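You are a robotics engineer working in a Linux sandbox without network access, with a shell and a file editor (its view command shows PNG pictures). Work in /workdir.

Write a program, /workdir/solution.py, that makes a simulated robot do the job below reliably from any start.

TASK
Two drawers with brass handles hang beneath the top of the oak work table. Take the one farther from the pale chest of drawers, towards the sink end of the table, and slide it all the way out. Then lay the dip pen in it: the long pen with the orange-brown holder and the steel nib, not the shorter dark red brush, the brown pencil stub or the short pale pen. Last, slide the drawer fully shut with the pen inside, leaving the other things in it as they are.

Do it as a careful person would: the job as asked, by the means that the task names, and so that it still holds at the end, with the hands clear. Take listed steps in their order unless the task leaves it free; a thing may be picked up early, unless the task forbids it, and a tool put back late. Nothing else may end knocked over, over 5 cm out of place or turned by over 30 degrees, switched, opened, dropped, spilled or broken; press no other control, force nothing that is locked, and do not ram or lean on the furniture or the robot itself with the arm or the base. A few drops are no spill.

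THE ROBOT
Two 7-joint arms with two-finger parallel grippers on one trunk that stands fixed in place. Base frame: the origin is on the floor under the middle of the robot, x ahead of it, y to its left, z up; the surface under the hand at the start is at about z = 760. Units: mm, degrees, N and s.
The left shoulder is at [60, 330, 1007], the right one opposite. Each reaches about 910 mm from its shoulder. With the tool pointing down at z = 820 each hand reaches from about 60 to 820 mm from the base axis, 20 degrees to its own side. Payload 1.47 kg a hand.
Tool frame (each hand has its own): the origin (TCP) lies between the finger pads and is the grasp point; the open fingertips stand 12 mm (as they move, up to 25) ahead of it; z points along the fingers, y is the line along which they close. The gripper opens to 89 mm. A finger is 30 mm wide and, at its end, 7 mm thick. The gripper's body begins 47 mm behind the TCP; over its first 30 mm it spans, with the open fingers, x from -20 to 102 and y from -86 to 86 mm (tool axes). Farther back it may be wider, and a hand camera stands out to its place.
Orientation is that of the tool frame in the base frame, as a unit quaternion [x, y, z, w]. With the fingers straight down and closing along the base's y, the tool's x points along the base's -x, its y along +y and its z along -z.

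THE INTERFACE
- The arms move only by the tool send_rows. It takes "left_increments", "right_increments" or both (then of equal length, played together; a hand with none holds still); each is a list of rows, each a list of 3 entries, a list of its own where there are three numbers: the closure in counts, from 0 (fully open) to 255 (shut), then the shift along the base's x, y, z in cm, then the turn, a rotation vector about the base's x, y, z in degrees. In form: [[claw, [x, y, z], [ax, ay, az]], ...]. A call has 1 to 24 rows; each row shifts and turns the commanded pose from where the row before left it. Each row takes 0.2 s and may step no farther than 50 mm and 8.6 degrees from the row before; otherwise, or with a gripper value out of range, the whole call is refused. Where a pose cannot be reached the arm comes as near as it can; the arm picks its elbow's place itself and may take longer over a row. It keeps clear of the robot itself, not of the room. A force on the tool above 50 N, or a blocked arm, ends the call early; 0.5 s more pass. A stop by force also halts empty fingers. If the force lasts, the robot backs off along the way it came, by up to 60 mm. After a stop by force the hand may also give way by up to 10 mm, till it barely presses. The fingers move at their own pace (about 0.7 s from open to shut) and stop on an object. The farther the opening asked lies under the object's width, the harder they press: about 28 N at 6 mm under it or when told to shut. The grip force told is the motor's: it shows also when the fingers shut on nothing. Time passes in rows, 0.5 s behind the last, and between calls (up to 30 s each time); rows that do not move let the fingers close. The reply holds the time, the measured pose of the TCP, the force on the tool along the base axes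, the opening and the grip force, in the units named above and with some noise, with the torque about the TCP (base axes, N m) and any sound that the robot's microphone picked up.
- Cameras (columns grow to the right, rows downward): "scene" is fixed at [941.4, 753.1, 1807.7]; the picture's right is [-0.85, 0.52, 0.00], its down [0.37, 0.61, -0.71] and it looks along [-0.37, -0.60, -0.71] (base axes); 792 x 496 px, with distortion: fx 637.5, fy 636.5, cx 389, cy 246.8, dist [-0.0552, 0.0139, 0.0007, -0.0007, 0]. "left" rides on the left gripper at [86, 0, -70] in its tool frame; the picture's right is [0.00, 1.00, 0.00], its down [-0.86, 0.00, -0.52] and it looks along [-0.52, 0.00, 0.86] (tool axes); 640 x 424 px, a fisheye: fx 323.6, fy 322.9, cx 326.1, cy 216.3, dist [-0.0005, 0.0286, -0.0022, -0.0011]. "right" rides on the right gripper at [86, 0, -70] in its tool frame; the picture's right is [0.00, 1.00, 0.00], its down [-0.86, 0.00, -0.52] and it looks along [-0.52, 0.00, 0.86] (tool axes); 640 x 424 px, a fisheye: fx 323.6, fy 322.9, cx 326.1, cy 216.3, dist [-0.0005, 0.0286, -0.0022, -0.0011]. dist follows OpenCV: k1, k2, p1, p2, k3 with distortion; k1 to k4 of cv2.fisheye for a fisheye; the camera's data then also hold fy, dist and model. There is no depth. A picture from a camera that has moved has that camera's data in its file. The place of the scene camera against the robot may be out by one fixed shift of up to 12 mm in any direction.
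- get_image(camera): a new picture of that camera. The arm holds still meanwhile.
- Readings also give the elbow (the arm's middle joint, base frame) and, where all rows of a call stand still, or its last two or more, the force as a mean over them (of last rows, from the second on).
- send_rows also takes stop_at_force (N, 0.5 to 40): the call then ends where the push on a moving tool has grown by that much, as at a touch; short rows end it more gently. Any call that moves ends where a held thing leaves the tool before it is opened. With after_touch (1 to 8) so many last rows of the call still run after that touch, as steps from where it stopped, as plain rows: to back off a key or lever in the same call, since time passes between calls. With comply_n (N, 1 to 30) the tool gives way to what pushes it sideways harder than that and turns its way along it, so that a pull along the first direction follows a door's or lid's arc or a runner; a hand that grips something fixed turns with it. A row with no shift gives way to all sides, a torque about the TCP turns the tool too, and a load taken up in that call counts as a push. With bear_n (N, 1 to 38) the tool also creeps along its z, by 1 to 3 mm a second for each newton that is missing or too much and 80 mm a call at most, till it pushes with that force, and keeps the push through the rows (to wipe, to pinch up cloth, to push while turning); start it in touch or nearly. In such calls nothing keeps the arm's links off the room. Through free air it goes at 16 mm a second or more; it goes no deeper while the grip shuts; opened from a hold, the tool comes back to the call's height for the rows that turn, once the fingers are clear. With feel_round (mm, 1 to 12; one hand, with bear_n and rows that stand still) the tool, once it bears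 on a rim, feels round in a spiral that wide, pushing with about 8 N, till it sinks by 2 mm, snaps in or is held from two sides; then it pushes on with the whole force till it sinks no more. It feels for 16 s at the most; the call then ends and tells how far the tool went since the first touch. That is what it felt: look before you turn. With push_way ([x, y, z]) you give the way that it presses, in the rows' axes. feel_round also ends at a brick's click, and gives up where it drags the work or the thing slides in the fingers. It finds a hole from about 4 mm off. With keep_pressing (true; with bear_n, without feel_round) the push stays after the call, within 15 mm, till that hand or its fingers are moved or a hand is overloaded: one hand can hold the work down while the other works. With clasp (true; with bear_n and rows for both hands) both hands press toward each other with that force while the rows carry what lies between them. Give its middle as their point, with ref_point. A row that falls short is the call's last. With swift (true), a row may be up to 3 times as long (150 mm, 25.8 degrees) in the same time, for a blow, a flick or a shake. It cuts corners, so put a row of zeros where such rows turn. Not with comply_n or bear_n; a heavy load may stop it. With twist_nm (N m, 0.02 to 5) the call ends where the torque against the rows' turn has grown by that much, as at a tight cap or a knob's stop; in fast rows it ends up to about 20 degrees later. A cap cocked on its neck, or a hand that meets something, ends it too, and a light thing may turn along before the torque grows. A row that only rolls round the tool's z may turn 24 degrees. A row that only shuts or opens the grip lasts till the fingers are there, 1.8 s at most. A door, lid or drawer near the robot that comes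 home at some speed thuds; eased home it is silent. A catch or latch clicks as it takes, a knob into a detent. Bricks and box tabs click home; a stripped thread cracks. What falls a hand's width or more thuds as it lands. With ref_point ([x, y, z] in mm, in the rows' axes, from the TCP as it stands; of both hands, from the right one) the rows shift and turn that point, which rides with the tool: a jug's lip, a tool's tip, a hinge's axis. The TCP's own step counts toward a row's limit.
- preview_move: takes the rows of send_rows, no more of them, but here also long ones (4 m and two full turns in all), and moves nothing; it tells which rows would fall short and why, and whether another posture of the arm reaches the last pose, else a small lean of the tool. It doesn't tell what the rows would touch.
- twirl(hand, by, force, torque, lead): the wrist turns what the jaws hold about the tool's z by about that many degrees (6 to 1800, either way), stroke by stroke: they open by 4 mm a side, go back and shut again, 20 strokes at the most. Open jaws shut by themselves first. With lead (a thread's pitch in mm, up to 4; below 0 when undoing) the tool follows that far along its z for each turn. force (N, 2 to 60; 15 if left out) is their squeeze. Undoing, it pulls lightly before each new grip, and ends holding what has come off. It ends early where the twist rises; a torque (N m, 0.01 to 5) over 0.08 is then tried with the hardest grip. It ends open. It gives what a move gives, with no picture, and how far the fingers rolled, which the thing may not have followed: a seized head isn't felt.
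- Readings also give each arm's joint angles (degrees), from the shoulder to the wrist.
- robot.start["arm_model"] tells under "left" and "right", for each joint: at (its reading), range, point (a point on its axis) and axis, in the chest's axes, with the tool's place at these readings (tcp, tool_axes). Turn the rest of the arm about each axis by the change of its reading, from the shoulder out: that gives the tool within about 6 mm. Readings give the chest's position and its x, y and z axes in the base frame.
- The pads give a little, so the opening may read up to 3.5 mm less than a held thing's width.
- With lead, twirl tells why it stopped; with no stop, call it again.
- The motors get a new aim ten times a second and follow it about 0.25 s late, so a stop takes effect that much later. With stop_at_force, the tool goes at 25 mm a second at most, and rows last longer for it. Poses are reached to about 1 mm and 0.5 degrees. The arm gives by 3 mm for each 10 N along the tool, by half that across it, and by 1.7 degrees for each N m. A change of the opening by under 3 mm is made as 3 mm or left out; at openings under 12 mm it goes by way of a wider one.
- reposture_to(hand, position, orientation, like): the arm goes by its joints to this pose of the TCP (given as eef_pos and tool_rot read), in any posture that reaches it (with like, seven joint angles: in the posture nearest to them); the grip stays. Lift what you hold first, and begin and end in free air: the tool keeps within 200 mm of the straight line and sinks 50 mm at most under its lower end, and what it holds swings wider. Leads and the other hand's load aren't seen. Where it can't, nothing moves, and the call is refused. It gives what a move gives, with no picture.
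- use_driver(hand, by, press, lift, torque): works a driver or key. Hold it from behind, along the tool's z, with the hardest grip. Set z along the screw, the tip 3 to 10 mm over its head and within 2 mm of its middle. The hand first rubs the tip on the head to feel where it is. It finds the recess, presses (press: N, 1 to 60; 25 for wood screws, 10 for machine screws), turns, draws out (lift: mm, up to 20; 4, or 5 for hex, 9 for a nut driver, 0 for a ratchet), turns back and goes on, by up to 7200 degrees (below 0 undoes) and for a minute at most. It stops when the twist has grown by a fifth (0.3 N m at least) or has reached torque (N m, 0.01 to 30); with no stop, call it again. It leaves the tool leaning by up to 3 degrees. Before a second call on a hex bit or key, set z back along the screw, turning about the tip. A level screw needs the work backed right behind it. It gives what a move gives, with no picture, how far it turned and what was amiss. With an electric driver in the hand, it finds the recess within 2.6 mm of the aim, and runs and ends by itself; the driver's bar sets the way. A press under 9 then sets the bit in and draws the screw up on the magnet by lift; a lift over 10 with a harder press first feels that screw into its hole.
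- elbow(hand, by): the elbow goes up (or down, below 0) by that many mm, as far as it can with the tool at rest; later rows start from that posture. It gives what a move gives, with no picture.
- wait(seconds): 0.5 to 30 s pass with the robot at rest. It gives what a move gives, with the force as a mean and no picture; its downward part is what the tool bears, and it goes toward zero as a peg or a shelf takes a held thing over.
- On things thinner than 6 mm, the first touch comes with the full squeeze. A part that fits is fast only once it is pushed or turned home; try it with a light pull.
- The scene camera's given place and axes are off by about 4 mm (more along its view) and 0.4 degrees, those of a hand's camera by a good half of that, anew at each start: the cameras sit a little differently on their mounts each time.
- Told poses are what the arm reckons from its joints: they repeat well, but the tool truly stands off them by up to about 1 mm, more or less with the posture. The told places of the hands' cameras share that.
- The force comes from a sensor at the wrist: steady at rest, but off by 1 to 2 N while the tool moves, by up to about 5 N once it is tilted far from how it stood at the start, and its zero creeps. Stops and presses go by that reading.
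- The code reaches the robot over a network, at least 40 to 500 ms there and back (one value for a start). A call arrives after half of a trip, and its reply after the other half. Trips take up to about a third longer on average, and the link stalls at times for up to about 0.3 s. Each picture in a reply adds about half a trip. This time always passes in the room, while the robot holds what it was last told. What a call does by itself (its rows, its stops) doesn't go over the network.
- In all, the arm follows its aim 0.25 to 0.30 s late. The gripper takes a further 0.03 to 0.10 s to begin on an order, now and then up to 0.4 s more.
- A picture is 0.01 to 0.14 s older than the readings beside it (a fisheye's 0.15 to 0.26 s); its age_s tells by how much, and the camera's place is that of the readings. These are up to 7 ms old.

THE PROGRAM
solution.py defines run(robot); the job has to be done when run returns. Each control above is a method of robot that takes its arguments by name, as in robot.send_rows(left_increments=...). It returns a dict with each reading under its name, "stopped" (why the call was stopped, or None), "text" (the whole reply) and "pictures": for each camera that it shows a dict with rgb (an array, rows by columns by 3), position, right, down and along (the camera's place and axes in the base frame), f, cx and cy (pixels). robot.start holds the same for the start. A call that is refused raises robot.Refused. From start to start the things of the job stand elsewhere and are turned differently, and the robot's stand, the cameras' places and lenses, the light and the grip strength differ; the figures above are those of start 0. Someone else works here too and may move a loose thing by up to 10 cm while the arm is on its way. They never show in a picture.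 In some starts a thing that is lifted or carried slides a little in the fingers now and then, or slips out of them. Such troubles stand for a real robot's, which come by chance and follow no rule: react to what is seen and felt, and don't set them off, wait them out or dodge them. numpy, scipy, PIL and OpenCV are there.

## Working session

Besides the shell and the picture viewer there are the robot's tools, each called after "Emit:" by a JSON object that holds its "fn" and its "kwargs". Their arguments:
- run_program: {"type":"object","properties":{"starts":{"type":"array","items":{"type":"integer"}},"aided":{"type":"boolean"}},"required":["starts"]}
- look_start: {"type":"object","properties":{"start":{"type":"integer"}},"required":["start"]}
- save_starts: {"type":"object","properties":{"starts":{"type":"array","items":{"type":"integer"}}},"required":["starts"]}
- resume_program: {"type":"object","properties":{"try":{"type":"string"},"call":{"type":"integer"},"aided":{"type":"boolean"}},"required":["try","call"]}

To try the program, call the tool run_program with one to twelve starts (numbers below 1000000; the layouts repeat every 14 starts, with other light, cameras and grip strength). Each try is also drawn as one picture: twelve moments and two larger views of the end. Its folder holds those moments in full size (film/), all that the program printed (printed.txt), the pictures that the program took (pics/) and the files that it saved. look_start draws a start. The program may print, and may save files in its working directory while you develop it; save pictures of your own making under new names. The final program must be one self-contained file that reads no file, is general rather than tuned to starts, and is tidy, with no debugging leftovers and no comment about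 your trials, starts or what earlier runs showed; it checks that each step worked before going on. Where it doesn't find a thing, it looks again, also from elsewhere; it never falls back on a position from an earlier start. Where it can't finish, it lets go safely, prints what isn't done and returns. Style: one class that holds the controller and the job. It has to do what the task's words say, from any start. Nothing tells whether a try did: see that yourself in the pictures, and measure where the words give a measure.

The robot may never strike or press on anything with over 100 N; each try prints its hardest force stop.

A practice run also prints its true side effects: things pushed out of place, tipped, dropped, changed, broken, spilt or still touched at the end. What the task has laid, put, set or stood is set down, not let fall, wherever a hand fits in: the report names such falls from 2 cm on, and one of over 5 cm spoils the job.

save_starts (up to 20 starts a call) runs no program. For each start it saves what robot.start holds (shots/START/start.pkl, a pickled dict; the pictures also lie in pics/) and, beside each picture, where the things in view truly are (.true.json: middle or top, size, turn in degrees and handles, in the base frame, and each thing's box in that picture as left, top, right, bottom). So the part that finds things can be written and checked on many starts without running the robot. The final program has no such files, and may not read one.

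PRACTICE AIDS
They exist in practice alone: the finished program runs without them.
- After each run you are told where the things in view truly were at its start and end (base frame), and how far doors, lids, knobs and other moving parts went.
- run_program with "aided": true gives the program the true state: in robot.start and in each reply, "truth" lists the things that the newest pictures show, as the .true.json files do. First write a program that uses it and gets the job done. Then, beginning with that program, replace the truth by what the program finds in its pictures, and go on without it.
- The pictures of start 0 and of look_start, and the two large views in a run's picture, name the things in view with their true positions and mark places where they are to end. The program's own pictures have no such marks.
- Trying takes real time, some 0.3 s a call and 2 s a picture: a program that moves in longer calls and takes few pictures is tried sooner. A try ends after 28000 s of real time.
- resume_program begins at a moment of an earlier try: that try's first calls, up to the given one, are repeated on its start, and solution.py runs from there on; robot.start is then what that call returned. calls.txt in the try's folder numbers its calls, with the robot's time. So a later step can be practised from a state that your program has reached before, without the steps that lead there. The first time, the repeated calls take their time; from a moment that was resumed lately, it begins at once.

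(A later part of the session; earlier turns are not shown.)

```bash
cd /workdir && ls && cat build.sh && wc -l src/* && cat src/00_head.py src/10_control.py src/20_vision.py
```

```text
base_probe.py
build.sh
cands.py
core.py
dr_stat.py
drawer_fp.py
extra.json
feat.py
final_a.py
final_b.py
fit_test.py
kin.py
lg.sh
map_test.py
maps.py
mk_resume.py
mv_stat.py
pics
pl_chk.py
plan_meas.py
plan_stat.py
plan_test.py
pm_view.py
replay.py
rp1.py
rp2.py
rule.py
runs
s102.pkl
shots
sm.sh
solution.py
src
src_bak_010
src_bak_019
start0
tab.py
tools.py
#!/bin/bash
cd /workdir; cat src/[0-8]*.py > core.py
if [ "${1:-9_run.txt}" = 9_run.txt ]; then grep -v "self.dbg" core.py | cat - src/9_run.txt > ${2:-solution.py}; else cat core.py src/$1 > ${2:-solution.py}; fi
   60 src/00_head.py
  241 src/10_control.py
  224 src/20_vision.py
  101 src/30_drawer.py
  133 src/40_map.py
  128 src/50_pen.py
  274 src/60_transfer.py
   24 src/9_bottom.txt
   54 src/9_collect.txt
   53 src/9_drop.txt
   47 src/9_fail.txt
   28 src/9_grip.txt
    7 src/9_grip2.txt
   37 src/9_log.txt
   43 src/9_resume.txt
    4 src/9_run.txt
   31 src/9_skew.txt
   46 src/9_stage.txt
 1535 total
"""Open the work table's drawer at the sink end, lay the dip pen in it and shut it again.

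Lengths are in mm. Places are kept in the base frame; the table frame has its first axis along
the table's front edge towards the sink end, its second out of the table and its third up.
"""
import itertools
import operator

import cv2
import numpy as np
from scipy import ndimage
from scipy.spatial.transform import Rotation

HANDS = ("left", "right")
OTHER = {"left": "right", "right": "left"}
RESTING = np.radians([-30, -20, 0, 118, 0, 82, 0])
ALONG, OUT, UP = np.eye(3)
CHEAPEST = operator.itemgetter(0)

# The furniture. Whatever a grasp depends on is measured again, by eye or by touch.
TABLE_TOP = 760.0
BAR_HEIGHT, BAR_LENGTH, BAR_INSET, BAR_STANDOFF, STAND_BACK = 681.0, 110.0, 10.0, 31.0, 75.0
DRAWER_TRAVEL, DRAWER_FLOOR, DRAWER_RIM = 320.0, 646.0, 722.0
DRAWER_INNER, DRAWER_OUTER, DRAWER_FRONT = 188.0, 218.0, 54.0

# What the arms keep clear of: the table with its things, which are taller at its back and its far end
# (top corners of boxes, table frame), and the robot's own trunk (boxes, base frame).
KEEP_OUT = [3000, 0, TABLE_TOP + 60], [3000, -380, TABLE_TOP + 150], [-920, -200, TABLE_TOP + 340]
TRUNK = ([-150, -455, 670], [150, 455, 740]), ([-110, -110, 0], [110, 110, 700]), ([-160, -50, 700], [-60, 50, 1900])

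# The pen, along its axis from its middle: steel up to PEN_JOINT, then the holder; where its colours are checked.
PEN_HALF, PEN_JOINT, PEN_RADIUS = 96.0, -27.0, 3.5
PEN_STRETCHES = (-76, -31), (-22, 5), (5, 35), (35, 65)

# The map of what lies on the table and in the drawer (table frame), and the camera's steps to see heights.
MAP_CORNER, MAP_SHAPE, MAP_STEP = np.array([-1300.0, -850.0]), (625, 950), 2.0
LOOK_STEPS = (-45, 0), (-12, -38), (12, 36), (50, -8)

# The hand: its openings, its fingertips, wrist and camera (tool frame), and the wrist's reach from the shoulder.
FULL_GAP, LOOK_GAP, BAR_GAP, PEN_GAP, RELEASE_GAP = 89.0, 46.0, 26.0, 22.0, 17.0
FINGERTIP, WRIST, CAMERA, REACH = 25.0, 245.0, np.array([86.0, 0.0, -70.0]), 715.0


class PenIntoDrawer:
    """The controller and the job. A step that cannot be done raises RuntimeError."""

    def __init__(self, robot):
        self.robot = robot
        self.now = robot.start
        self.claw = dict.fromkeys(HANDS, 0)
        self.arms = {hand: self.arm_model(hand) for hand in HANDS}
        self.random = np.random.default_rng(0)
        self.origin = np.zeros(3)
        self.axes = np.eye(3)
        self.pulled = 0.0
        self.clutter = np.zeros(MAP_SHAPE, np.float32)
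        self.bare = np.zeros(MAP_SHAPE, bool)
        self.surveys = []
        self.bar = np.array([0, -BAR_INSET, BAR_HEIGHT])

    # ------------------------------------------------------------------ frames and readings

    def to_table(self, points):
        return (np.asarray(points) - self.origin) @ self.axes

    def to_base(self, points):
        return np.asarray(points, float) @ self.axes.T + self.origin

    @staticmethod
    def turn(axis, degrees):
        return Rotation.from_rotvec(np.radians(degrees) * np.asarray(axis)).as_matrix()

    @staticmethod
    def tool_frame(fingers, camera_side):
        """Tool axes with z along `fingers` and x as near to `camera_side` as can be."""
        z = fingers / np.linalg.norm(fingers)
        y = np.cross(z, camera_side)
        y /= np.linalg.norm(y)
        return np.column_stack([np.cross(y, z), y, z])

    def position(self, hand):
        return np.array(self.now[hand + "_eef_pos"])

    def rotation(self, hand):
        return Rotation.from_quat(self.now[hand + "_tool_rot"]).as_matrix()

    def joints(self, hand):
        return np.radians(self.now[hand + "_joint angles"])

    def gap(self, hand):
        return self.now[hand + "_finger_gap"]

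    def force(self, hand):
        return np.array(self.now[hand + "_wrist_force"])

    # ------------------------------------------------------------------ straight moves

    def send(self, hand, rows, **options):
        """Play rows; tell whether all of them ran."""
        for first in range(0, len(rows), 24):
            self.now = self.robot.send_rows(**{hand + "_increments": rows[first:first + 24]}, **options)
            if self.now["stopped"]:
                return False
        return True

    def rows(self, hand, shift, turn=np.eye(3), step=30.0, angle=7.0):
        spin = Rotation.from_matrix(turn).as_rotvec(degrees=True)
        count = int(np.ceil(max(np.linalg.norm(shift) / step, np.linalg.norm(spin) / angle, 1)))
        return [[self.claw[hand], (np.asarray(shift) / 10 / count).tolist(), (spin / count).tolist()]] * count

    def shift(self, hand, shift, step=30.0, **options):
        return self.send(hand, self.rows(hand, shift, step=step), **options)

    def move(self, hand, position, rotation, step=30.0, **options):
        """Go straight to a pose; tell whether the tool got there."""
        rows = self.rows(hand, position - self.position(hand), rotation @ self.rotation(hand).T, step)
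        ran = self.send(hand, rows, **options)
        askew = Rotation.from_matrix(rotation @ self.rotation(hand).T).magnitude()
        return ran and np.linalg.norm(position - self.position(hand)) < 5 and askew < np.radians(2.5)

    def rest(self, hand, count=3, **options):
        return self.send(hand, self.rows(hand, np.zeros(3)) * count, **options)

    def grip(self, hand, gap, **options):
        self.claw[hand] = int(round(255 * (1 - gap / FULL_GAP)))
        self.rest(hand, 6 if options else 1, **options)

    # ------------------------------------------------------------------ kinematics

    def arm_model(self, hand):
        model = self.now["arm_model"][hand]
        chest, place = np.array(self.now["chest axes"]).T, np.array(self.now["chest position"])
        axis = np.array(model["axis"]) @ chest.T
        return {"at": np.radians(model["at"]), "range": np.radians(model["range"]).T,
                "point": np.array(model["point"]) @ chest.T + place,
                "axis": axis / np.linalg.norm(axis, axis=1, keepdims=True),
                "tcp": chest @ model["tcp"] + place, "tool": chest @ np.array(model["tool_axes"]).T}

    def chain(self, hand, q):
        """Tool position and axes, and each joint's point and axis, for many postures at once."""
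        arm = self.arms[hand]
        turned, moved = np.tile(np.eye(3), (len(q), 1, 1)), np.zeros((len(q), 3))
        points, axes = [], []
        for angle, point, axis in zip((q - arm["at"]).T, arm["point"], arm["axis"]):
            points.append(turned @ point + moved)
            axes.append(turned @ axis)
            turned = turned @ Rotation.from_rotvec(np.outer(angle, axis)).as_matrix()
            moved = points[-1] - turned @ point
        return turned @ arm["tcp"] + moved, turned @ arm["tool"], np.stack(points, 1), np.stack(axes, 1)

    def solve(self, hand, q, position, rotation, rounds):
        """Least joint motion towards the poses, as the robot makes it; also the error left."""
        low, high = self.arms[hand]["range"]
        for _ in range(rounds):
            tcp, tool, points, axes = self.chain(hand, q)
            twist = Rotation.from_matrix(rotation @ tool.transpose(0, 2, 1)).as_rotvec()
            error = np.hstack([position - tcp, 200 * twist])
            jacobian = np.concatenate([np.cross(axes, tcp[:, None] - points), 200 * axes], 2)
            gram = jacobian.transpose(0, 2, 1) @ jacobian + 50 * np.eye(6)
            step = (jacobian @ np.linalg.solve(gram, error[..., None]))[..., 0]
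            q = np.clip(q + step / np.maximum(1, np.abs(step).max(1, keepdims=True) / 0.4), low, high)
        return q, np.linalg.norm(error, axis=1)

    def spheres(self, hand, q):
        """Centres and radii that cover the arm: the first 4 the upper arm, the last 8 the hand."""
        tcp, tool, points, _ = self.chain(hand, q)
        shoulder, upper, elbow, wrist = (points[:, i] for i in (1, 2, 3, 4))
        links = [shoulder - 170 * UP, shoulder, (shoulder + upper) / 2, upper]
        links += [elbow + (wrist - elbow) * part for part in (0, 0.25, 0.5, 0.75, 1)]
        on_tool = np.array([[0, 0, -245], [0, 0, -170], [0, 0, -105], [92, 0, -85], [-35, 0, -105],
                            [0, 45, -50], [0, -45, -50], [0, 32, 0], [0, -32, 0]])
        radii = np.array([65, 75, 65, 65, 75, 70, 65, 60, 65, 52, 50, 55, 32, 35, 42, 42, 28, 28])
        return np.concatenate([np.stack(links, 1), tcp[:, None] + on_tool @ tool.transpose(0, 2, 1)], 1), radii

    @staticmethod
    def box_distance(points, low, high):
        outside = np.maximum(np.subtract(low, points), np.subtract(points, high))
        return np.linalg.norm(np.maximum(outside, 0), axis=-1) + np.minimum(outside.max(-1), 0)

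    def clearance(self, hand, q, other_q, at_work=False):
        """Room between the arm and all else. A hand at work may come near the table and the drawer;
        one that points at the table takes the drawer along."""
        centres, radii = self.spheres(hand, q)
        local = self.to_table(centres)
        room = np.min([self.box_distance(local, [-3000, -3000, 0], corner) for corner in KEEP_OUT], 0)
        if self.pulled:
            drawer = self.box_distance(local, [-DRAWER_OUTER, -100, 600], [DRAWER_OUTER, self.pulled, DRAWER_RIM])
            at_handle = at_work & (local[:, -9, 1] - local[:, -1, 1] > 180)
            room = np.where(at_handle[:, None], room, np.minimum(room, drawer))
        if at_work:
            room[:, -8:] = np.inf
        for low, high in TRUNK:
            room[:, 2:] = np.minimum(room[:, 2:], self.box_distance(centres[:, 2:], low, high))
        others = self.spheres(OTHER[hand], other_q[None])[0]
        between = np.linalg.norm(centres[:, :, None] - others[:, None], axis=3) - radii
        room = np.minimum(room, between.min(2))
        own = np.linalg.norm(centres[:, 8:, None] - centres[:, None, :3], axis=3) - radii[:3]
        room[:, 8:] = np.minimum(room[:, 8:], own.min(2))
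        return (room - radii)[:, 2:].min(1)

    def strain(self, hand, q, at_work):
        """A cost for postures near a joint's end, full stretch or an obstacle; infinite when too near."""
        low, high = self.arms[hand]["range"]
        spare = np.degrees(np.minimum(q - low, high - q).min(1))
        bend, room = np.degrees(q[:, 3]), self.clearance(hand, q, RESTING, at_work)
        cost = np.maximum(30 - spare, 0) / 8 + np.maximum(55 - bend, 0) / 8 + np.maximum(60 - room, 0) / 20
        return np.where((spare < 6) | (bend < 33) | (room < 10), np.inf, cost)

    def trace(self, hand, q, paths):
        """Cost of following each path of poses in straight moves from its posture in q."""
        positions = np.array([[pose[0] for pose in path] for path in paths])
        rotations = np.array([[pose[1] for pose in path] for path in paths])
        worst, travel = np.zeros(len(q)), np.zeros(len(q))
        for leg in range(positions.shape[1] - 1):
            shift = positions[:, leg + 1] - positions[:, leg]
            spin = Rotation.from_matrix(rotations[:, leg + 1] @ rotations[:, leg].transpose(0, 2, 1)).as_rotvec()
            count = int(max(np.linalg.norm(shift, axis=1).max() / 60, np.linalg.norm(spin, axis=1).max() / 0.3)) + 1
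            for part in np.arange(1, count + 1) / count:
                rotation = Rotation.from_rotvec(spin * part).as_matrix() @ rotations[:, leg]
                reached, error = self.solve(hand, q, positions[:, leg] + shift * part, rotation, 5)
                jump = np.abs(reached - q).max(1)
                cost = np.where((error > 2) | (jump > 0.8), np.inf, self.strain(hand, reached, True))
                worst, travel, q = np.maximum(worst, cost), travel + jump, reached
        return worst + 0.2 * travel

    def postures(self, hand, paths, seeds=8):
        """For each path of poses the best posture to begin it in, and its cost."""
        q = self.random.uniform(np.radians([-80, 10, -60, 50, -150, 0, -170]),
                                np.radians([80, 70, 60, 130, 150, 100, 170]), (len(paths) * seeds, 7))
        q[::seeds] = self.joints(hand)
        q[1::seeds, :6] = np.radians([0, 25, 0, 100, 0, 60])
        tries = [path for path in paths for _ in range(seeds)]
        q, error = self.solve(hand, q, np.array([p[0][0] for p in tries]), np.array([p[0][1] for p in tries]), 30)
        cost = np.where(error > 1, np.inf, self.strain(hand, q, False))
        cost += 0.3 * np.abs(q - self.joints(hand)).max(1) + np.maximum(1200 - self.chain(hand, q)[2][:, 3, 2], 0) / 200
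        alive = np.flatnonzero(np.isfinite(cost))
        if len(alive):
            cost[alive] += self.trace(hand, q[alive], [tries[i] for i in alive])
        best = cost.reshape(-1, seeds).argmin(1) + seeds * np.arange(len(paths))
        return q[best], cost[best]

    # ------------------------------------------------------------------ moves through free air

    def route(self, hand, goal):
        """Postures that lead to the goal clear of everything, the shortest route first."""
        start = self.joints(hand)
        low, high = self.arms[hand]["range"]
        spread = self.random.uniform(0.1, 0.9, (400, 1)) * self.random.normal(size=(400, 7))
        vias = np.clip((start + goal) / 2 + spread, low + 0.1, high - 0.1)
        vias[0] = (start + goal) / 2
        part = np.linspace(0, 1, 14)[:, None, None]
        swept = np.concatenate([start + (vias - start) * part, vias + (goal - vias) * part])
        room = self.clearance(hand, swept.reshape(-1, 7), self.joints(OTHER[hand])).reshape(swept.shape[:2])
        ends = min(room[0, 0], room[-1, 0])
        length = np.linalg.norm(vias - start, axis=1) + np.linalg.norm(goal - vias, axis=1)
        cost = length + np.maximum(min(50, ends) - room.min(0), 0) / 10
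        return [vias[i] for i in np.argsort(cost) if room[:, i].min() > min(20, ends - 3)][:5]

    def repose(self, hand, goal):
        """Go by the joints, in pieces short enough that the tool keeps near its planned way."""
< truncated lines 322-327 >
..._matrix(tool[0]).as_quat().tolist())
            if self.now["stopped"] or np.abs(self.joints(hand) - q).max() > 0.3:
                return False
        return True

    def go(self, hand, goal):
        """Take up a posture; tell whether the arm got there."""
        for attempt in range(4):
            vias = self.route(hand, goal)
            try:
                if len(vias) > attempt and self.repose(hand, vias[attempt]) and self.repose(hand, goal):
                    return True
            except self.robot.Refused:
                continue
        return False

    def go_to_best(self, choices):
        """Go to the start of the cheapest of the (hand, path, penalty) choices and return that choice."""
        ranked = []
        for hand in HANDS:
            mine = [choice for choice in choices if choice[0] == hand]
            if mine:
                postures, costs = self.postures(hand, [choice[1] for choice in mine])
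                ranked += [(cost + choice[2], q, choice) for cost, q, choice in zip(costs, postures, mine)]
        for cost, q, choice in sorted(ranked, key=CHEAPEST)[:4]:
            if np.isfinite(cost):
                self.park(OTHER[choice[0]])
                if self.go(choice[0], q):
                    return choice
        return None

    def park(self, hand):
        """Put a hand out of the other's way, beside its own shoulder."""
        if np.abs(self.joints(hand) - RESTING).max() > 0.35 and not self.go(hand, RESTING):
            raise RuntimeError(f"the {hand} arm finds no way to its resting place")

    # ------------------------------------------------------------------ pictures

    @staticmethod
    def project(picture, points):
        """Pixels of points in a hand's fisheye picture; far outside it for points out of view."""
        rays = (points - picture["position"]) @ np.column_stack([picture[k] for k in ("right", "down", "along")])
        off_axis = np.hypot(rays[..., 0], rays[..., 1]) + 1e-9
        angle = np.arctan2(off_axis, rays[..., 2])
        scale = np.minimum(angle, 1.5) * np.polyval([*picture["dist"][::-1], 1], np.minimum(angle, 1.5) ** 2) / off_axis
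        return rays[..., :2] * scale[..., None] * [picture["f"], picture["fy"]] + [picture["cx"], picture["cy"]]

    def masked(self, hand, picture):
        """The picture with a mask of the pixels that show the room and not the hand itself."""
        height, width = picture["rgb"].shape[:2]
        mask = np.zeros((height, width), np.uint8)
        cv2.circle(mask, (int(picture["cx"]), int(picture["cy"])), int(1.08 * picture["f"]), 1, -1)
        half = self.gap(hand) / 2
        parts = [((-20, 20), (-55, 55), (-70, -45))]
        for side in (-1, 1):
            parts.append(((-17, 17), (side * (half - 2), side * (half + 12)), (-35, FINGERTIP + 2 - half ** 2 / 170)))
            parts.append(((-17, 17), (side * (half - 8), side * (half + 30)), (-60, -10 - half ** 2 / 170)))
        for part in parts:
            corners = self.position(hand) + np.array(list(itertools.product(*part))) @ self.rotation(hand).T
            cv2.fillConvexPoly(mask, cv2.convexHull(self.project(picture, corners).astype(np.int32)), 0)
        return dict(picture, mask=cv2.erode(mask, np.ones((13, 13), np.uint8)))

    def look(self, hand):
        self.rest(hand, 1)
        return self.masked(hand, self.robot.get_image(camera=hand)["pictures"][hand])

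    def rectify(self, picture, corner, across, down, shape):
        """The picture as it lies on a plane, sampled in steps of `across` and `down`; and where it is valid."""
        rows, columns = np.indices(shape)
        pixels = self.project(picture, corner + columns[..., None] * across + rows[..., None] * down).astype(np.float32)
        colour = cv2.remap(np.float32(picture["rgb"]), pixels, None, cv2.INTER_LINEAR, None, cv2.BORDER_REPLICATE)
        return colour, cv2.remap(picture["mask"], pixels, None, cv2.INTER_NEAREST) > 0

    def from_above(self, picture, corner, shape, step):
        """A level view whose columns and rows follow the table's first two axes from `corner` (table frame)."""
        return self.rectify(picture, self.to_base(corner), self.axes[:, 0] * step, self.axes[:, 1] * step, shape)

    @staticmethod
    def grain(colour, fine, coarse):
        grey = np.log(colour.mean(2) + 8)
        return cv2.GaussianBlur(grey, (0, 0), fine) - cv2.GaussianBlur(grey, (0, 0), coarse)

    @staticmethod
    def likeness(first, second, window):
        """Normalised correlation of two grain pictures in a sliding window."""
        both, one, two = (cv2.blur(a * b, window) for a, b in ((first, second), (first, first), (second, second)))
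        return both / np.sqrt((np.abs(one) + 1e-5) * (np.abs(two) + 1e-5))

    def seen_as(self, reference, picture, view, corner, step, rise):
        """The level `view` of `picture` as `reference` would see it if all lay `rise` above that level."""
        mine, other = ((self.to_table(p["position"]) - corner) / step for p in (reference, picture))
        near, far = 1 - rise / step / mine[2], 1 / (1 - rise / step / other[2])
        offset = other[:2] + (mine[:2] * (1 - near) - other[:2]) * far
        warp = np.column_stack([np.eye(2) * near * far, offset])
        return cv2.warpAffine(view, warp, view.shape[::-1], flags=cv2.INTER_LINEAR | cv2.WARP_INVERSE_MAP)

    # ------------------------------------------------------------------ finding the table

    def plank_direction(self, pictures):
        """The level direction that most lines follow: that of the table's planks and front edge."""
        places, slopes = [], []
        for picture in pictures:
            corner = np.array([*picture["position"][:2] - 500, TABLE_TOP])
            colour, valid = self.rectify(picture, corner, np.array([2.0, 0, 0]), np.array([0, 2.0, 0]), (500, 500))
            grey = cv2.GaussianBlur(np.log(colour.mean(2) + 8), (0, 0), 1.0)
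            rows, columns = np.nonzero(ndimage.binary_erosion(valid, iterations=4))
            slope = np.column_stack([cv2.Sobel(grey, -1, *order)[rows, columns] for order in ((1, 0), (0, 1))])
            places.append(np.column_stack([columns, rows]) + self.random.random((len(rows), 2)))
            slopes.append(slope / (np.linalg.norm(slope, axis=1, keepdims=True) + 0.3))

        def straightness(degrees):
            normal = self.turn(UP, degrees)[:2, 1]
            return sum((np.bincount((place @ normal + 800).astype(int), slope @ normal) ** 2).sum()
                       for place, slope in zip(places, slopes))

        rough = max(np.arange(0.25, 180, 1.0), key=straightness)
        return self.turn(UP, max(rough + np.arange(-1, 1, 0.07), key=straightness))[:, 0]

    def table_edge(self, pairs):
        """Which way the table lies along the second axis and where it ends, or None.

        Only what lies at the height of the table top looks the same from two places."""
        step, cells = 2.0, 800
        middle = self.to_table(np.mean([pair[0]["position"] for pair in pairs], 0))
        corner = np.array([middle[0] - step * cells / 2, middle[1] - step * cells / 2, TABLE_TOP])
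        top = np.zeros((cells, cells), bool)
        for pair in pairs:
            first, valid = self.from_above(pair[0], corner, top.shape, step)
            second, also = self.from_above(pair[1], corner, top.shape, step)
            first, second = self.grain(first, 0.7, 2.5), self.grain(second, 0.7, 2.5)
            alike = [self.likeness(first, self.seen_as(*pair, second, corner, step, rise), (25, 7))
                     for rise in (0, -14, -28, -50)]
            top |= (alike[0] > 0.45) & (np.argmax(alike, 0) == 0) & valid & also
        wide = ndimage.binary_opening(top, np.ones((13, 25))).sum(1) * step > 120
        across = corner[1] + step * np.flatnonzero(wide)
        if len(across) * step < 60:
            return None
        side = np.sign(np.median(across))
        return side, side * np.min((side * across)[side * across > 0])

    def find_table(self):
        """Set the table frame, with its origin on the front edge."""
        before = {hand: self.masked(hand, self.now["pictures"][hand]) for hand in HANDS}
        for _ in range(4):
            along = self.plank_direction(before.values())
            across = np.cross(UP, along)
            self.axes = np.column_stack([along, across, UP])
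            pairs = []
            for hand in HANDS:
                self.shift(hand, -45 * np.sign(across @ self.position(hand)) * across + 10 * UP)
                pairs.append((before[hand], self.look(hand)))
            edge = self.table_edge(pairs)
            if edge:
                side, place = edge
                self.origin = across * place
                self.axes = np.column_stack([-side * along, -side * across, UP])
                return
            for hand in HANDS:
                wrist_axis = self.chain(hand, self.joints(hand)[None])[3][0, 6]
                twirl = -70 * np.sign(self.joints(hand)[6]) * (wrist_axis @ UP)
                self.move(hand, self.position(hand) + 15 * UP, self.turn(UP, twirl) @ self.rotation(hand))
                before[hand] = self.look(hand)
        raise RuntimeError("the table's front edge is not to be seen")

    # ------------------------------------------------------------------ finding the handle

    def bars_in(self, picture, middle, reach, step):
        """Middles (table frame) of brass bars seen on the upright plane through `middle`, the clearest first.

        Brass is yellower than the oak above, below and beside it."""
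        shape = int(110 / step), int(2 * reach / step)
        corner = middle - [reach, 0, 55]
        colour, valid = self.rectify(picture, self.to_base(corner), self.axes[:, 0] * step, UP * step, shape)

        def cells(length):
            return int(round(length / step))

        def yellowness(length, height):
            red, green, blue = cv2.split(cv2.blur(colour, (cells(length) | 1, cells(height) | 1)))
            return np.clip((green - blue) / np.maximum(red - blue, 0.25 * red + 5), 0, 1)

        def moved(values, along, up):
            return ndimage.shift(values, (-cells(up), -cells(along)), order=0, mode="nearest")

        hue = yellowness(BAR_LENGTH / 4, 7)
        parts = [moved(hue, part * BAR_LENGTH, 0) for part in (-0.33, -0.11, 0.11, 0.33)]
        beside = (0, 18), (0, -18), (BAR_LENGTH * 0.75, 0), (-BAR_LENGTH * 0.75, 0)
        around = np.max([moved(hue, *place) for place in beside], 0)
        score = (np.min(parts, 0) + np.mean(parts, 0)) / 2 - around
        score[~ndimage.minimum_filter(valid, (1, cells(BAR_LENGTH * 0.9)), mode="constant")] = 0
        peaks = np.argwhere((score > 0.05) & (score == ndimage.maximum_filter(score, (cells(60), cells(200)))))
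        bars = []
        for row, column in sorted(peaks, key=lambda peak: -score[tuple(peak)]):
            across = yellowness(BAR_LENGTH * 0.7, 1)[:, column]
            near = np.abs(np.arange(shape[0]) - row) * step < 9
            weight = np.maximum(across - (across[near].max() + around[row, column]) / 2, 0) * near
            level = score[row] > 0.7 * score[row, column]
            plateau = np.flatnonzero(level & (abs(np.arange(shape[1]) - column) * step < 40))
            if weight.any():
                bars.append(corner + step * np.array([plateau.mean(), 0, weight @ np.arange(shape[0]) / weight.sum()]))
        return bars

    def crossing(self, pictures, marks):
        """Where the lines of sight through a mark (table frame) of each picture meet, and their miss."""
        eyes = self.to_table([picture["position"] for picture in pictures])
        rays = marks - eyes
        rays /= np.linalg.norm(rays, axis=1, keepdims=True)
        flat = np.eye(3) - rays[:, :, None] * rays[:, None]
        point = np.linalg.solve(flat.sum(0), np.einsum("kij,kj->i", flat, eyes))
        return point, np.linalg.norm(flat[0] @ (point - eyes[0]))

    def find_handle(self):
        """Move the table frame's origin to the handle nearest the sink end: the leftmost, seen from the front."""
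        hand = max(HANDS, key=lambda h: self.to_table(self.arms[h]["point"][0]) @ [1, -0.1, 0])
        shoulder = self.to_table(self.arms[hand]["point"][0])
        bars = []
        for along in shoulder[0] + np.array([350, 500, 150, -50, -300, -500]):
            choices = []
            for out, lean, veer in itertools.product((210, 280), (22, 34), (-20, 0, 20)):
                tool = self.axes @ self.turn(UP, veer) @ self.turn(ALONG, -lean) @ self.tool_frame(-UP, OUT)
                places = [self.to_base([along + step, out, 870 - step / 2]) for step in (-50, 50)]
                choices.append((hand, [(place, tool) for place in places], abs(veer) / 15 + (34 - lean) / 20))
            choice = self.go_to_best(choices)
            if not choice:
                continue
            pictures = [self.look(hand)]
            self.move(hand, *choice[1][1])
            pictures.append(self.look(hand))
            seen = [self.bars_in(picture, self.bar + [along, 0, 0], 750, 1.5) for picture in pictures]
            for marks in itertools.product(*seen):
                bar, miss = self.crossing(pictures, np.array(marks))
                if miss < 5 and abs(bar[1] - self.bar[1]) < 50 and abs(bar[2] - self.bar[2]) < 25:
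                    bars.append(bar)
            places = [bar[0] for bar in bars]
            if bars and (np.ptp(places) > 2 * DRAWER_OUTER or max(places) < along + 100):
                bar = max(bars, key=lambda found: found[0])
                self.origin = self.to_base((bar - self.bar) * [1, 1, 0])
                return
        raise RuntimeError("no brass handle is to be seen under the table top")

    def measure_bar(self, hand, expected, tool):
        """The bar's middle (table frame) from two close looks, one above the other; None if it is not there."""
        pictures = []
        for rise in (20, -20):
            self.move(hand, self.to_base(expected) - STAND_BACK * tool[:, 2] + rise * UP, tool)
            pictures.append(self.look(hand))
        depths = np.arange(-35, 35.1, 1.0)
        fits = []
        for depth in depths:
            corner = self.to_base(expected + [-110, depth - BAR_STANDOFF, -38])
            (first, valid), (second, also) = (self.rectify(p, corner, self.axes[:, 0], UP, (70, 220)) for p in pictures)
            alike = self.likeness(self.grain(first, 0.7, 2.5), self.grain(second, 0.7, 2.5), (15, 9))
            fits.append(np.sum(alike * (valid & also)) / max(np.sum(valid & also), 3000))
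        if max(fits) < 0.25:
            return None
        weight = np.maximum(np.array(fits) - 0.8 * max(fits), 0)
        plane = expected + [0, weight @ depths / weight.sum(), 0]
        bars = [bar for picture in pictures for bar in self.bars_in(picture, plane, 130, 0.5)[:1]]
        return np.mean(bars, 0) if bars and (np.ptp(bars, axis=0) < [20, 1, 10]).all() else None
```

```bash
cd /workdir && cat src/50_pen.py
```

```text
    # ------------------------------------------------------------------ finding the pen

    @staticmethod
    def pen_points(pen):
        """Points along a pen, which is its middle (table frame) and its direction from nib to tail."""
        return pen[0] + np.linspace(-PEN_HALF, PEN_HALF, 65)[:, None] * pen[1]

    def pens_in(self, picture, centre, reach, step=1.5):
        """(score, middle, direction) of what looks like the pen round `centre`, the likeliest first.

        The holder is a long ridge redder than both its sides; the steel carries it on, grey or dark."""
        half = int((reach + PEN_HALF + 40) / step)
        colour, valid = self.from_above(picture, centre - [half * step, half * step, 0], (2 * half + 1,) * 2, step)
        logs = np.log(colour + 6)
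        layers = cv2.merge([logs @ np.float32([1, -0.8, -0.2]), logs.mean(2), valid.astype(np.float32)])
        inner = int(reach / step)

        def at(values, along, aside=0):
            row, column = half + round(aside / step), half + round(along / step)
            return values[row - inner:row + inner + 1, column - inner:column + inner + 1]

        found = []
        for heading in range(0, 360, 3):
            turned = cv2.warpAffine(layers, cv2.getRotationMatrix2D((half, half), heading, 1), valid.shape)
            warm, light, known = cv2.split(cv2.blur(turned, (round(24 / step) | 1, round(4.5 / step) | 1)))

            def ridge(values, along):
                return at(values, along) - np.maximum(at(values, along, 8), at(values, along, -8))

            holder = [ridge(warm, along) / part for along, part in ((-14, 1), (10, 1), (38, 0.85), (76, 0.55))]
            steel = [np.minimum((at(warm, -14) - at(warm, along)) / 1.5,
                                np.maximum(ridge(-warm, along), 0) * 2 + np.maximum(ridge(-light, along), 0) / 2 + 0.03)
                     for along in (-40, -66)]
            score = np.min(holder[:3] + steel, 0) + np.mean(holder + steel, 0) / 2 - np.maximum(ridge(warm, 116), 0) / 2
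            score *= np.min([at(known, along) for along in (-66, -40, -14, 10, 38, 70)], 0) > 0.6
            axes = self.turn(UP, heading)
            for _ in range(4):
                row, column = np.unravel_index(score.argmax(), score.shape)
                found.append((score[row, column], centre + axes @ [column - inner, row - inner, 0] * step, axes[:, 0]))
                cv2.circle(score, (int(column), int(row)), int(60 / step), 0, -1)
        pens = []
        for pen in sorted(found, key=lambda entry: -entry[0]):
            if pen[0] > 0.07 and all(np.linalg.norm(pen[1] - other[1]) > 40 for other in pens):
                pens.append(pen)
        return pens[:14]

    def fit_pen(self, picture, middle, direction, hidden=0):
        """The pen near a guess, measured finely; None if what lies there is something else."""
        along, across = np.arange(-130, 130, 0.5), np.arange(-20, 20.1, 0.5)
        for _ in range(3):
            aside = np.cross(UP, direction)
            corner = self.to_base(middle + along[0] * direction + across[0] * aside)
            colour, valid = self.rectify(picture, corner, self.axes @ direction / 2, self.axes @ aside / 2,
                                         (len(across), len(along)))
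            known = valid[abs(across) < 9].all(0)
            warm = np.log(cv2.GaussianBlur(colour, (0, 0), 4, sigmaY=2) + 6) @ np.float32([1, -0.8, -0.2])
            ridge = warm - np.maximum(np.roll(warm, 14, 0), np.roll(warm, -14, 0))
            holder = known & (along > PEN_JOINT + 8) & (along < PEN_HALF - 12)
            if holder.sum() < 60:
                return None
            rows, columns = np.nonzero((abs(across) < 7)[:, None] & holder & (ridge > 0))
            if len(rows) < 60:
                return None
            slope, offset = np.polyfit(along[columns], across[rows], 1, w=ridge[rows, columns])
            core = cv2.blur(warm[abs(across) < 2].mean(0, keepdims=True), (17, 1))[0]
            near_joint = (abs(along - PEN_JOINT) < 20) & ndimage.minimum_filter1d(known, 21)
            rise = (np.roll(core, -10) - np.roll(core, 10)) * near_joint
            slid = along[rise.argmax()] - PEN_JOINT if rise.max() > 0.1 else 0.0
            middle = middle + offset * aside + slid * direction
            direction = self.turn(UP, np.degrees(np.arctan(slope))) @ direction

        contrast = 1.0 if middle[2] > TABLE_TOP else 0.55
        return (middle, direction) if self.is_pen(picture, colour, known, along, across, hidden, contrast) else None

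    def is_pen(self, picture, strip, known, along, across, hidden, contrast):
        """Only the pen has a long holder, redder than oak but orange rather than dark red, behind a grey steel.

        Of the four stretches of the `strip` that are checked, `hidden` may be out of sight or lost in glare.
        In the drawer's shade less `contrast` is asked for."""
        smooth = cv2.blur(strip, (9, 1)) + 6
        own = np.log(smooth[abs(across) <= 1].mean(0))
        sides = np.log([np.median(smooth[abs(across - side) < 4], 0) for side in (-11, 11)])
        oak = np.median(np.log(picture["rgb"][picture["mask"] > 0] + 6.0), 0)
        local, overall = np.diff(sides - own).min(0), np.diff(oak - own)
        orange = np.maximum(local, overall)[:, 1] - local[:, 0] + 0.3 * (own - sides).mean((0, 2))
        tints = np.column_stack([local[:, 0], overall[:, 0], orange, abs(own - sides).max(2).min(0)])
        stretches = [tints[known & (along > start) & (along < end)] for start, end in PEN_STRETCHES]
        redder, red, orange, distinct = np.array([np.percentile(stretch, [50, 50, 50, 25], 0).diagonal()
                                                  if len(stretch) > 24 else [np.nan] * 4 for stretch in stretches]).T
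        self.dbg = (100 * np.r_[redder, red[:2], orange[1:3], distinct[0]]).round()
        faults = [np.isnan(red).sum() + (redder[3] < 0.05) > hidden, redder[1:3] / contrast < [0.17, 0.11],
                  redder[1:] > 0.65, (orange[1:3] < -0.36).all(), red[1] - red[0] < 0.17 * contrast, distinct[0] < 0.17]
        return not np.hstack(faults).any()

    def apart(self, pen, other):
        return np.linalg.norm(self.pen_points(pen) - self.pen_points(other), axis=1).max()

    def pen_in(self, pictures, place, reach):
        """The pen within `reach` of a place, or None: what most pictures, and of several at least two, take for it."""
        centre = np.array([place[0], place[1], self.level_at(place) + PEN_RADIUS])
        surface = self.surface_at(place)
        best, most = None, min(2, len(pictures)) - 1
        for picture in pictures:
            for _, middle, direction in self.pens_in(picture, centre, reach):
                pen = self.fit_pen(picture, middle, direction)
                if pen and surface[self.cells(pen[0])]:
                    fits = [self.fit_pen(other, *pen, hidden=1) for other in pictures]
                    votes = sum(self.apart(fit, pen) < 8 for fit in fits if fit)
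                    if votes > most:
                        best, most = pen, votes
            if most == len(pictures):
                break
        return best

    def find_pen(self, last):
        """Look for the pen where it `last` was, if that is known, then along the table and in the drawer."""
        steps = (0, -300), (0, -470), (180, -280), (-180, -300), (0, -110), (180, -470), (400, -150)
        table, drawer = [self.before_robot(*step) for step in steps], [self.drawer_middle()]
        places = table + drawer if last is None else [last, last] + drawer + table
        for place in places * 2:
            pen = self.pen_in(self.survey(place), place, 400)
            if pen and np.linalg.norm(pen[0][:2] - place[:2]) > 110:
                closer = self.survey(pen[0])
                pen = self.pen_in(closer, pen[0], 200) if closer else pen
            if pen:
                return pen
        raise RuntimeError("the dip pen is not to be seen")
```

```bash
cd /workdir && cat src/60_transfer.py
```

```text
    # ------------------------------------------------------------------ planning the pen's way

    def holds(self, on_table):
        """Ways to hold a lying pen: the tool's pose in the pen's own frame, fingertips on the ground, and the poses
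        that lead to it, each with a cost.

        The pen may tip out of tilted fingers or a hold near its end, so those serve only to shift it low on the table.
        The open fingers may come down to one side, off a thing beside the pen, or askew, to reach farther:
        as they close they bring it into line."""
        tips = self.hand_points(PEN_GAP)[0]
        places = (-65, -45, -28, -10, 10, 28, 45, 58, 70) if on_table else (-28, -10, 10, 28, 45)
        pitches = (0, -12, 12, -24, 24, -36, 36) if on_table else (0,)
        for place, side, pitch in itertools.product(places, (-1, 1), pitches):
            tool = self.turn(OUT, pitch) @ self.tool_frame(-UP, side * ALONG)
            pinch = tool[0, 2] * (FINGERTIP - PEN_RADIUS) + 8 * np.sign(pitch)
            offset = np.array([-pinch, 0, -(tips @ tool.T)[:, 2].min() - PEN_RADIUS])
            cost = abs(pitch) / 8 + (pitch > 0) + max(abs(place) - 10, 0) / 15
            ways = [(0, 0), (-3.5, 0), (3.5, 0)] + [(0, skew) for skew in (-30, -15, 15, 30) if abs(pitch) > 20]
            entries = [((self.turn(UP, skew) @ offset + [place, aside, 0], self.turn(UP, skew) @ tool),
                        cost + abs(aside) / 3 + abs(skew) / 10) for aside, skew in ways]
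            yield entries[0][0], entries

    @staticmethod
    def held(pen, offset, tool):
        """The tool's pose (table frame) that holds a pen in this way."""
        frame = np.column_stack([pen[1], np.cross(UP, pen[1]), UP])
        return pen[0] + frame @ offset, frame @ tool

    def spots(self, place, free):
        """Poses for the pen round a place, each with a cost for lying near other things, a wall or an edge."""
        margin = ndimage.distance_transform_edt(self.surface_at(place)) * MAP_STEP
        steps = np.array(list(itertools.product(range(-150, 151, 10), range(-66, 67, 3), [0])))
        middles = steps + [place[0], place[1], self.level_at(place) + PEN_RADIUS]
        found = []
        for heading in range(0, 180, 5):
            direction = self.turn(UP, heading)[:, 0]
            cells = self.cells(self.pen_points((middles[:, None], direction)))
            lack, room = np.maximum(20 - free[cells], 0), margin[cells].min(1)
            cost = (lack.mean(1) + lack.max(1)) / 4 + np.maximum(70 - room, 0) / 25 + np.hypot(*steps.T[:2]) / 400
            found += [(cost[i], middles[i], direction) for i in np.flatnonzero(room > 22)]
        spots = []
        for cost, middle, direction in sorted(found, key=CHEAPEST):
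            if all(np.linalg.norm(middle - other[0][0]) > 35 for other in spots):
                spots += [((middle, direction), cost), ((middle, -direction), cost)]
            if len(spots) == 12:
                break
        return spots

    def crowding(self, pose, parts, tops, free):
        """A cost for the hand, set down in a pose, being near other things: 10 where it may touch them, 40 where it
        surely does."""
        tips, rest = (pose[0] + part @ pose[1].T for part in parts)
        points = np.vstack([tips + 4 * UP, rest])
        depths = [np.clip((top[self.cells(points)] - points[:, 2]).max() / 6, 0, 1) for top in tops]
        return np.dot(depths, [30, 5, 3, 1.5]) + max(5 - free[self.cells(tips)].min(), 0) / 3

    @staticmethod
    def hover(pen, grasp):
        """A pose just above a grasp, shifted where the upper edge of the hand's picture would cut off the pen."""
        place, tool = grasp[0] + 115 * UP, grasp[1]
        eye, ahead = place + tool @ CAMERA, np.cross(UP, tool[:, 1])
        edge = eye + tool[:, 2] * (pen[0][2] - eye[2]) / tool[2, 2]
        return place + ahead * max((pen[0] - edge) @ ahead + 41, 0), tool

    def carry_path(self, grasp, release, crossing, body, top):
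        """Poses (table frame) from over the grasp to over the release, as low as the things between allow.

        From the table to the drawer the way leads by the clear front strip and over the edge at `crossing`."""
        lane, edge, floor = grasp[0], release[0], grasp[0][2] + 18
        if grasp[0][1] < 0 < release[0][1]:
            lane = np.array([(3 * grasp[0][0] + crossing) / 4, max(grasp[0][1], -150), 0])
            edge, floor = np.array([crossing, -45, 0]), grasp[0][2] + 35
        path = [grasp, (lane, grasp[1]), (edge, release[1]), release]
        height = floor
        for (start, first), (end, last) in zip(path, path[1:]):
            spin = Rotation.from_matrix(last @ first.T).as_rotvec()
            for part in np.linspace(0, 1, 9):
                tool = Rotation.from_rotvec(spin * part).as_matrix() @ first
                points = (start + (end - start) * part) * [1, 1, 0] + body @ tool.T
                height = max(height, (top[self.cells(points)] - points[:, 2]).max() + 15)
        return [(np.array([*place[:2], height]), tool) for place, tool in path], (height - floor) / 25

    def pairings(self, shoulder, pen, spots, tops, free, failed):
        """The best (cost, entry, release, the pen in the tool's frame) for an arm. Entries like those that have
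        `failed` are avoided."""
        def stretch(pose):
            spare = REACH - np.linalg.norm(pose[0] - WRIST * pose[1][:, 2] - shoulder)
            return max(50 - spare, 0) / 15 if spare > 0 else np.inf

        taking, leaving = self.hand_points(PEN_GAP), self.hand_points(RELEASE_GAP)
        on_table = spots[0][0][0][1] < 0
        ranked = []
        for hold, entries in self.holds(on_table):
            load = self.pen_points((-hold[0], ALONG)) @ hold[1]
            grasps = []
            for (offset, tool), cost in entries:
                grasp = self.held(pen, offset, tool)
                crowded = self.crowding(grasp, taking, tops, free)
                for old_offset, old_tool in failed:
                    crowded += 2.5 * (abs(offset[0] - old_offset[0]) < 9) + (tool[:, 0] @ old_tool[:, 0] > 0)
                if crowded < (25 if on_table else 11):
                    swept = (tops[0][self.cells(grasp[0] + load @ grasp[1].T)] > pen[0][2]).any()
                    grasps.append((cost + crowded + 6 * swept + stretch(grasp), (offset, tool)))
            cost, entry = min(grasps, key=CHEAPEST, default=(np.inf, None))
            pairs = []
            for spot, lack in spots:
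                release = self.held(spot, *hold)
                if cost + stretch(release) < np.inf and spot[1] @ pen[1] > -0.95:
                    hemmed = self.crowding(release, leaving, tops, free)
                    pairs += [(cost + lack + hemmed + stretch(release), entry, release, load)] * int(hemmed < 25)
            ranked += sorted(pairs, key=CHEAPEST)[:3 if on_table else 8]
        return sorted(ranked, key=CHEAPEST)[:80]

    def plan_transfer(self, pen, place, failed):
        """Go to free air over the pen to bring it to a place; give the hand, its path and the entry,
        or None if there is no way."""
        tops, free = self.ground(pen)
        tips, rest = self.hand_points(PEN_GAP)
        spots = self.spots(place, free)
        choices = []
        for hand in HANDS:
            shoulder = self.to_table(self.arms[hand]["point"][1])
            for cost, entry, release, load in self.pairings(shoulder, pen, spots, tops, free, failed):
                grasp = self.held(pen, *entry)
                body = np.vstack([tips[::3], rest[::5], load - PEN_RADIUS * UP @ grasp[1]])
                inward = (shoulder - grasp[0]) * [1, 1, 0] / np.linalg.norm(shoulder - grasp[0])
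                approach, hover = (grasp[0] + 180 * UP + 60 * inward, grasp[1]), self.hover(pen, grasp)
                retreat = release[0] + 150 * UP, release[1]
                for crossing, risk in ((np.clip(release[0][0], -90, 90), 0), (np.clip(shoulder[0], -150, 150), 0.7)):
                    way, height = self.carry_path(grasp, release, crossing, body, tops[-1])
                    path = [(self.to_base(point), self.axes @ tool)
                            for point, tool in (approach, hover, grasp, *way, release, retreat)]
                    choices.append((hand, path, cost + risk + height, entry))
        choice = self.go_to_best(choices)
        return choice and (choice[0], choice[1], choice[3])

    # ------------------------------------------------------------------ moving the pen

    def set_down(self, hand, position):
        """Lower the tool till it touches, which should be at `position`; tell how far above that it stays."""
        self.shift(hand, position + 12 * UP - self.position(hand), step=5, stop_at_force=6)
        for force in (3.5, 7):
            self.shift(hand, position - 6 * UP - self.position(hand), step=0.8, stop_at_force=force)
            if self.position(hand)[2] - position[2] < 3:
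                break
        return self.position(hand)[2] - position[2]

    def has_pen(self, hand):
        return 1.5 < self.gap(hand) < 10

    def rise(self, hand):
        """Lift the empty hand straight up into free air."""
        self.shift(hand, max(TABLE_TOP + 150 - self.position(hand)[2], 1) * UP, step=20)

    def confirm_pen(self, hand, hover, pen):
        """The pen as seen from just above it; None if it no longer lies there."""
        self.grip(hand, LOOK_GAP)
        self.move(hand, *hover)
        seen = self.fit_pen(self.look(hand), *pen, hidden=1)
        return seen if seen and self.apart(seen, pen) < 14 else None

    def pick_up(self, hand, pen, entry):
        """Set the fingertips down on both sides of the pen and close them; tell whether they hold a thing as thick."""
        place, tool = self.held(pen, *entry)
        self.grip(hand, PEN_GAP)
        self.move(hand, self.to_base(place + 100 * UP), self.axes @ tool)
        if self.set_down(hand, self.to_base(place)) > 16:
            return False
        self.grip(hand, 0)
        return self.has_pen(hand) and self.gap(hand) > 4

    def carry(self, hand, way, release):
        """Bring the held pen down on its spot; tell whether it stayed in the fingers all the way."""
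        self.shift(hand, (way[0][0] - self.position(hand)) * UP, step=8)
        for pose in way[1:]:
            if not self.has_pen(hand):
                return False
            if not self.move(hand, *pose, step=20) and self.has_pen(hand):
                raise RuntimeError("the arm is held up on its way with the pen")
        if self.has_pen(hand) and self.set_down(hand, release[0]) > 18 and self.has_pen(hand):
            raise RuntimeError("the pen does not get down to its place")
        return self.has_pen(hand)

    def inside(self, pen):
        """Whether a pen lies wholly within the drawer's walls, which go on under the table top."""
        low, high = [-DRAWER_INNER, -np.inf, DRAWER_FLOOR], [DRAWER_INNER, self.pulled - DRAWER_FRONT, DRAWER_RIM]
        return self.box_distance(self.pen_points(pen), low, high).max() < 15

    def lies_in_drawer(self, hand):
        """Whether the pen is seen on the drawer's floor below the hand, first from where that is."""
        self.grip(hand, FULL_GAP)
        below = self.to_table(self.position(hand))
        pen = self.pen_in([self.look(hand)], below, 120) or self.pen_in(self.survey(below), below, 250)
        return bool(pen) and self.inside(pen)

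    # ------------------------------------------------------------------ the job

    def open_drawer(self):
        self.find_table()
        self.find_handle()
        self.work_drawer(DRAWER_TRAVEL)

    def transfer(self, pen, hand, path, entry):
        """Take the pen along a planned path and leave the hand empty in free air; tell what went amiss, if anything."""
        _, hover, _, *way, release, _ = path
        pen, amiss = self.confirm_pen(hand, hover, pen), None
        if not pen:
            amiss = "is not seen from close by"
        elif not self.pick_up(hand, pen, entry):
            amiss = "is not between the fingers"
        elif not self.carry(hand, way, release):
            amiss = "has slipped from the fingers"
        if pen:
            self.grip(hand, RELEASE_GAP)
            self.shift(hand, 30 * UP, step=5)
        self.rise(hand)
        return amiss

    def put_pen_in(self):
        """Lay the pen in the drawer, by way of the table's front if it lies awkwardly. One that is moved or
        slips is looked for and taken up again."""
        drawer, front = self.drawer_middle(), self.before_robot(100, -150)
        if not self.survey(drawer):
            raise RuntimeError("neither hand can look into the drawer")
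        last, failed, at_front, found_inside = None, [], False, 0
        for _ in range(14):
            pen = self.find_pen(last)
            last = pen[0]
            found_inside += self.inside(pen)
            if found_inside > 2 and self.inside(pen):
                print("The pen stays as it came to lie in the drawer: no hand gets hold of it there.")
                return
            place, plan = drawer, self.plan_transfer(pen, drawer, failed)
            if not plan and pen[0][1] < 0 and not at_front and self.survey(front):
                place, plan = front, self.plan_transfer(pen, front, failed)
            if not plan:
                self.survey(drawer)
                failed, at_front = failed[1:], False
                continue
            hand, path, entry = plan
            amiss = self.transfer(pen, hand, path, entry)
            if amiss:
                print(f"The pen {amiss}; looking for it again.")
            elif place is drawer and self.lies_in_drawer(hand):
                return
            failed = failed[-2:] + [entry] if amiss else []
            last, at_front = self.to_table(self.position(hand)), place is front and not amiss
        raise RuntimeError("no hand gets the pen into the drawer")

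    def shut_drawer(self):
        self.park(self.work_drawer(0))

    def let_go(self):
        """Set down or release whatever a hand holds, and draw it back."""
        for hand in HANDS:
            if self.claw[hand] == 255 and self.rotation(hand)[2, 2] < -0.5:
                place = self.to_table(self.position(hand))
                self.set_down(hand, self.to_base([place[0], place[1], self.level_at(place) + FINGERTIP]))
                self.grip(hand, RELEASE_GAP)
                self.rise(hand)
            elif self.claw[hand] == 255:
                self.leave_bar(hand)

    def do_job(self):
        steps = {"opening the drawer": self.open_drawer, "laying the pen in it": self.put_pen_in,
                 "shutting the drawer": self.shut_drawer}
        for index, step in enumerate(steps.values()):
            try:
                step()
            except (RuntimeError, self.robot.Refused) as trouble:
                print(f"Not done: {', '.join(list(steps)[index:])} ({trouble}).")
                self.let_go()
                return
        print("Done: the pen lies in the shut drawer.")
```

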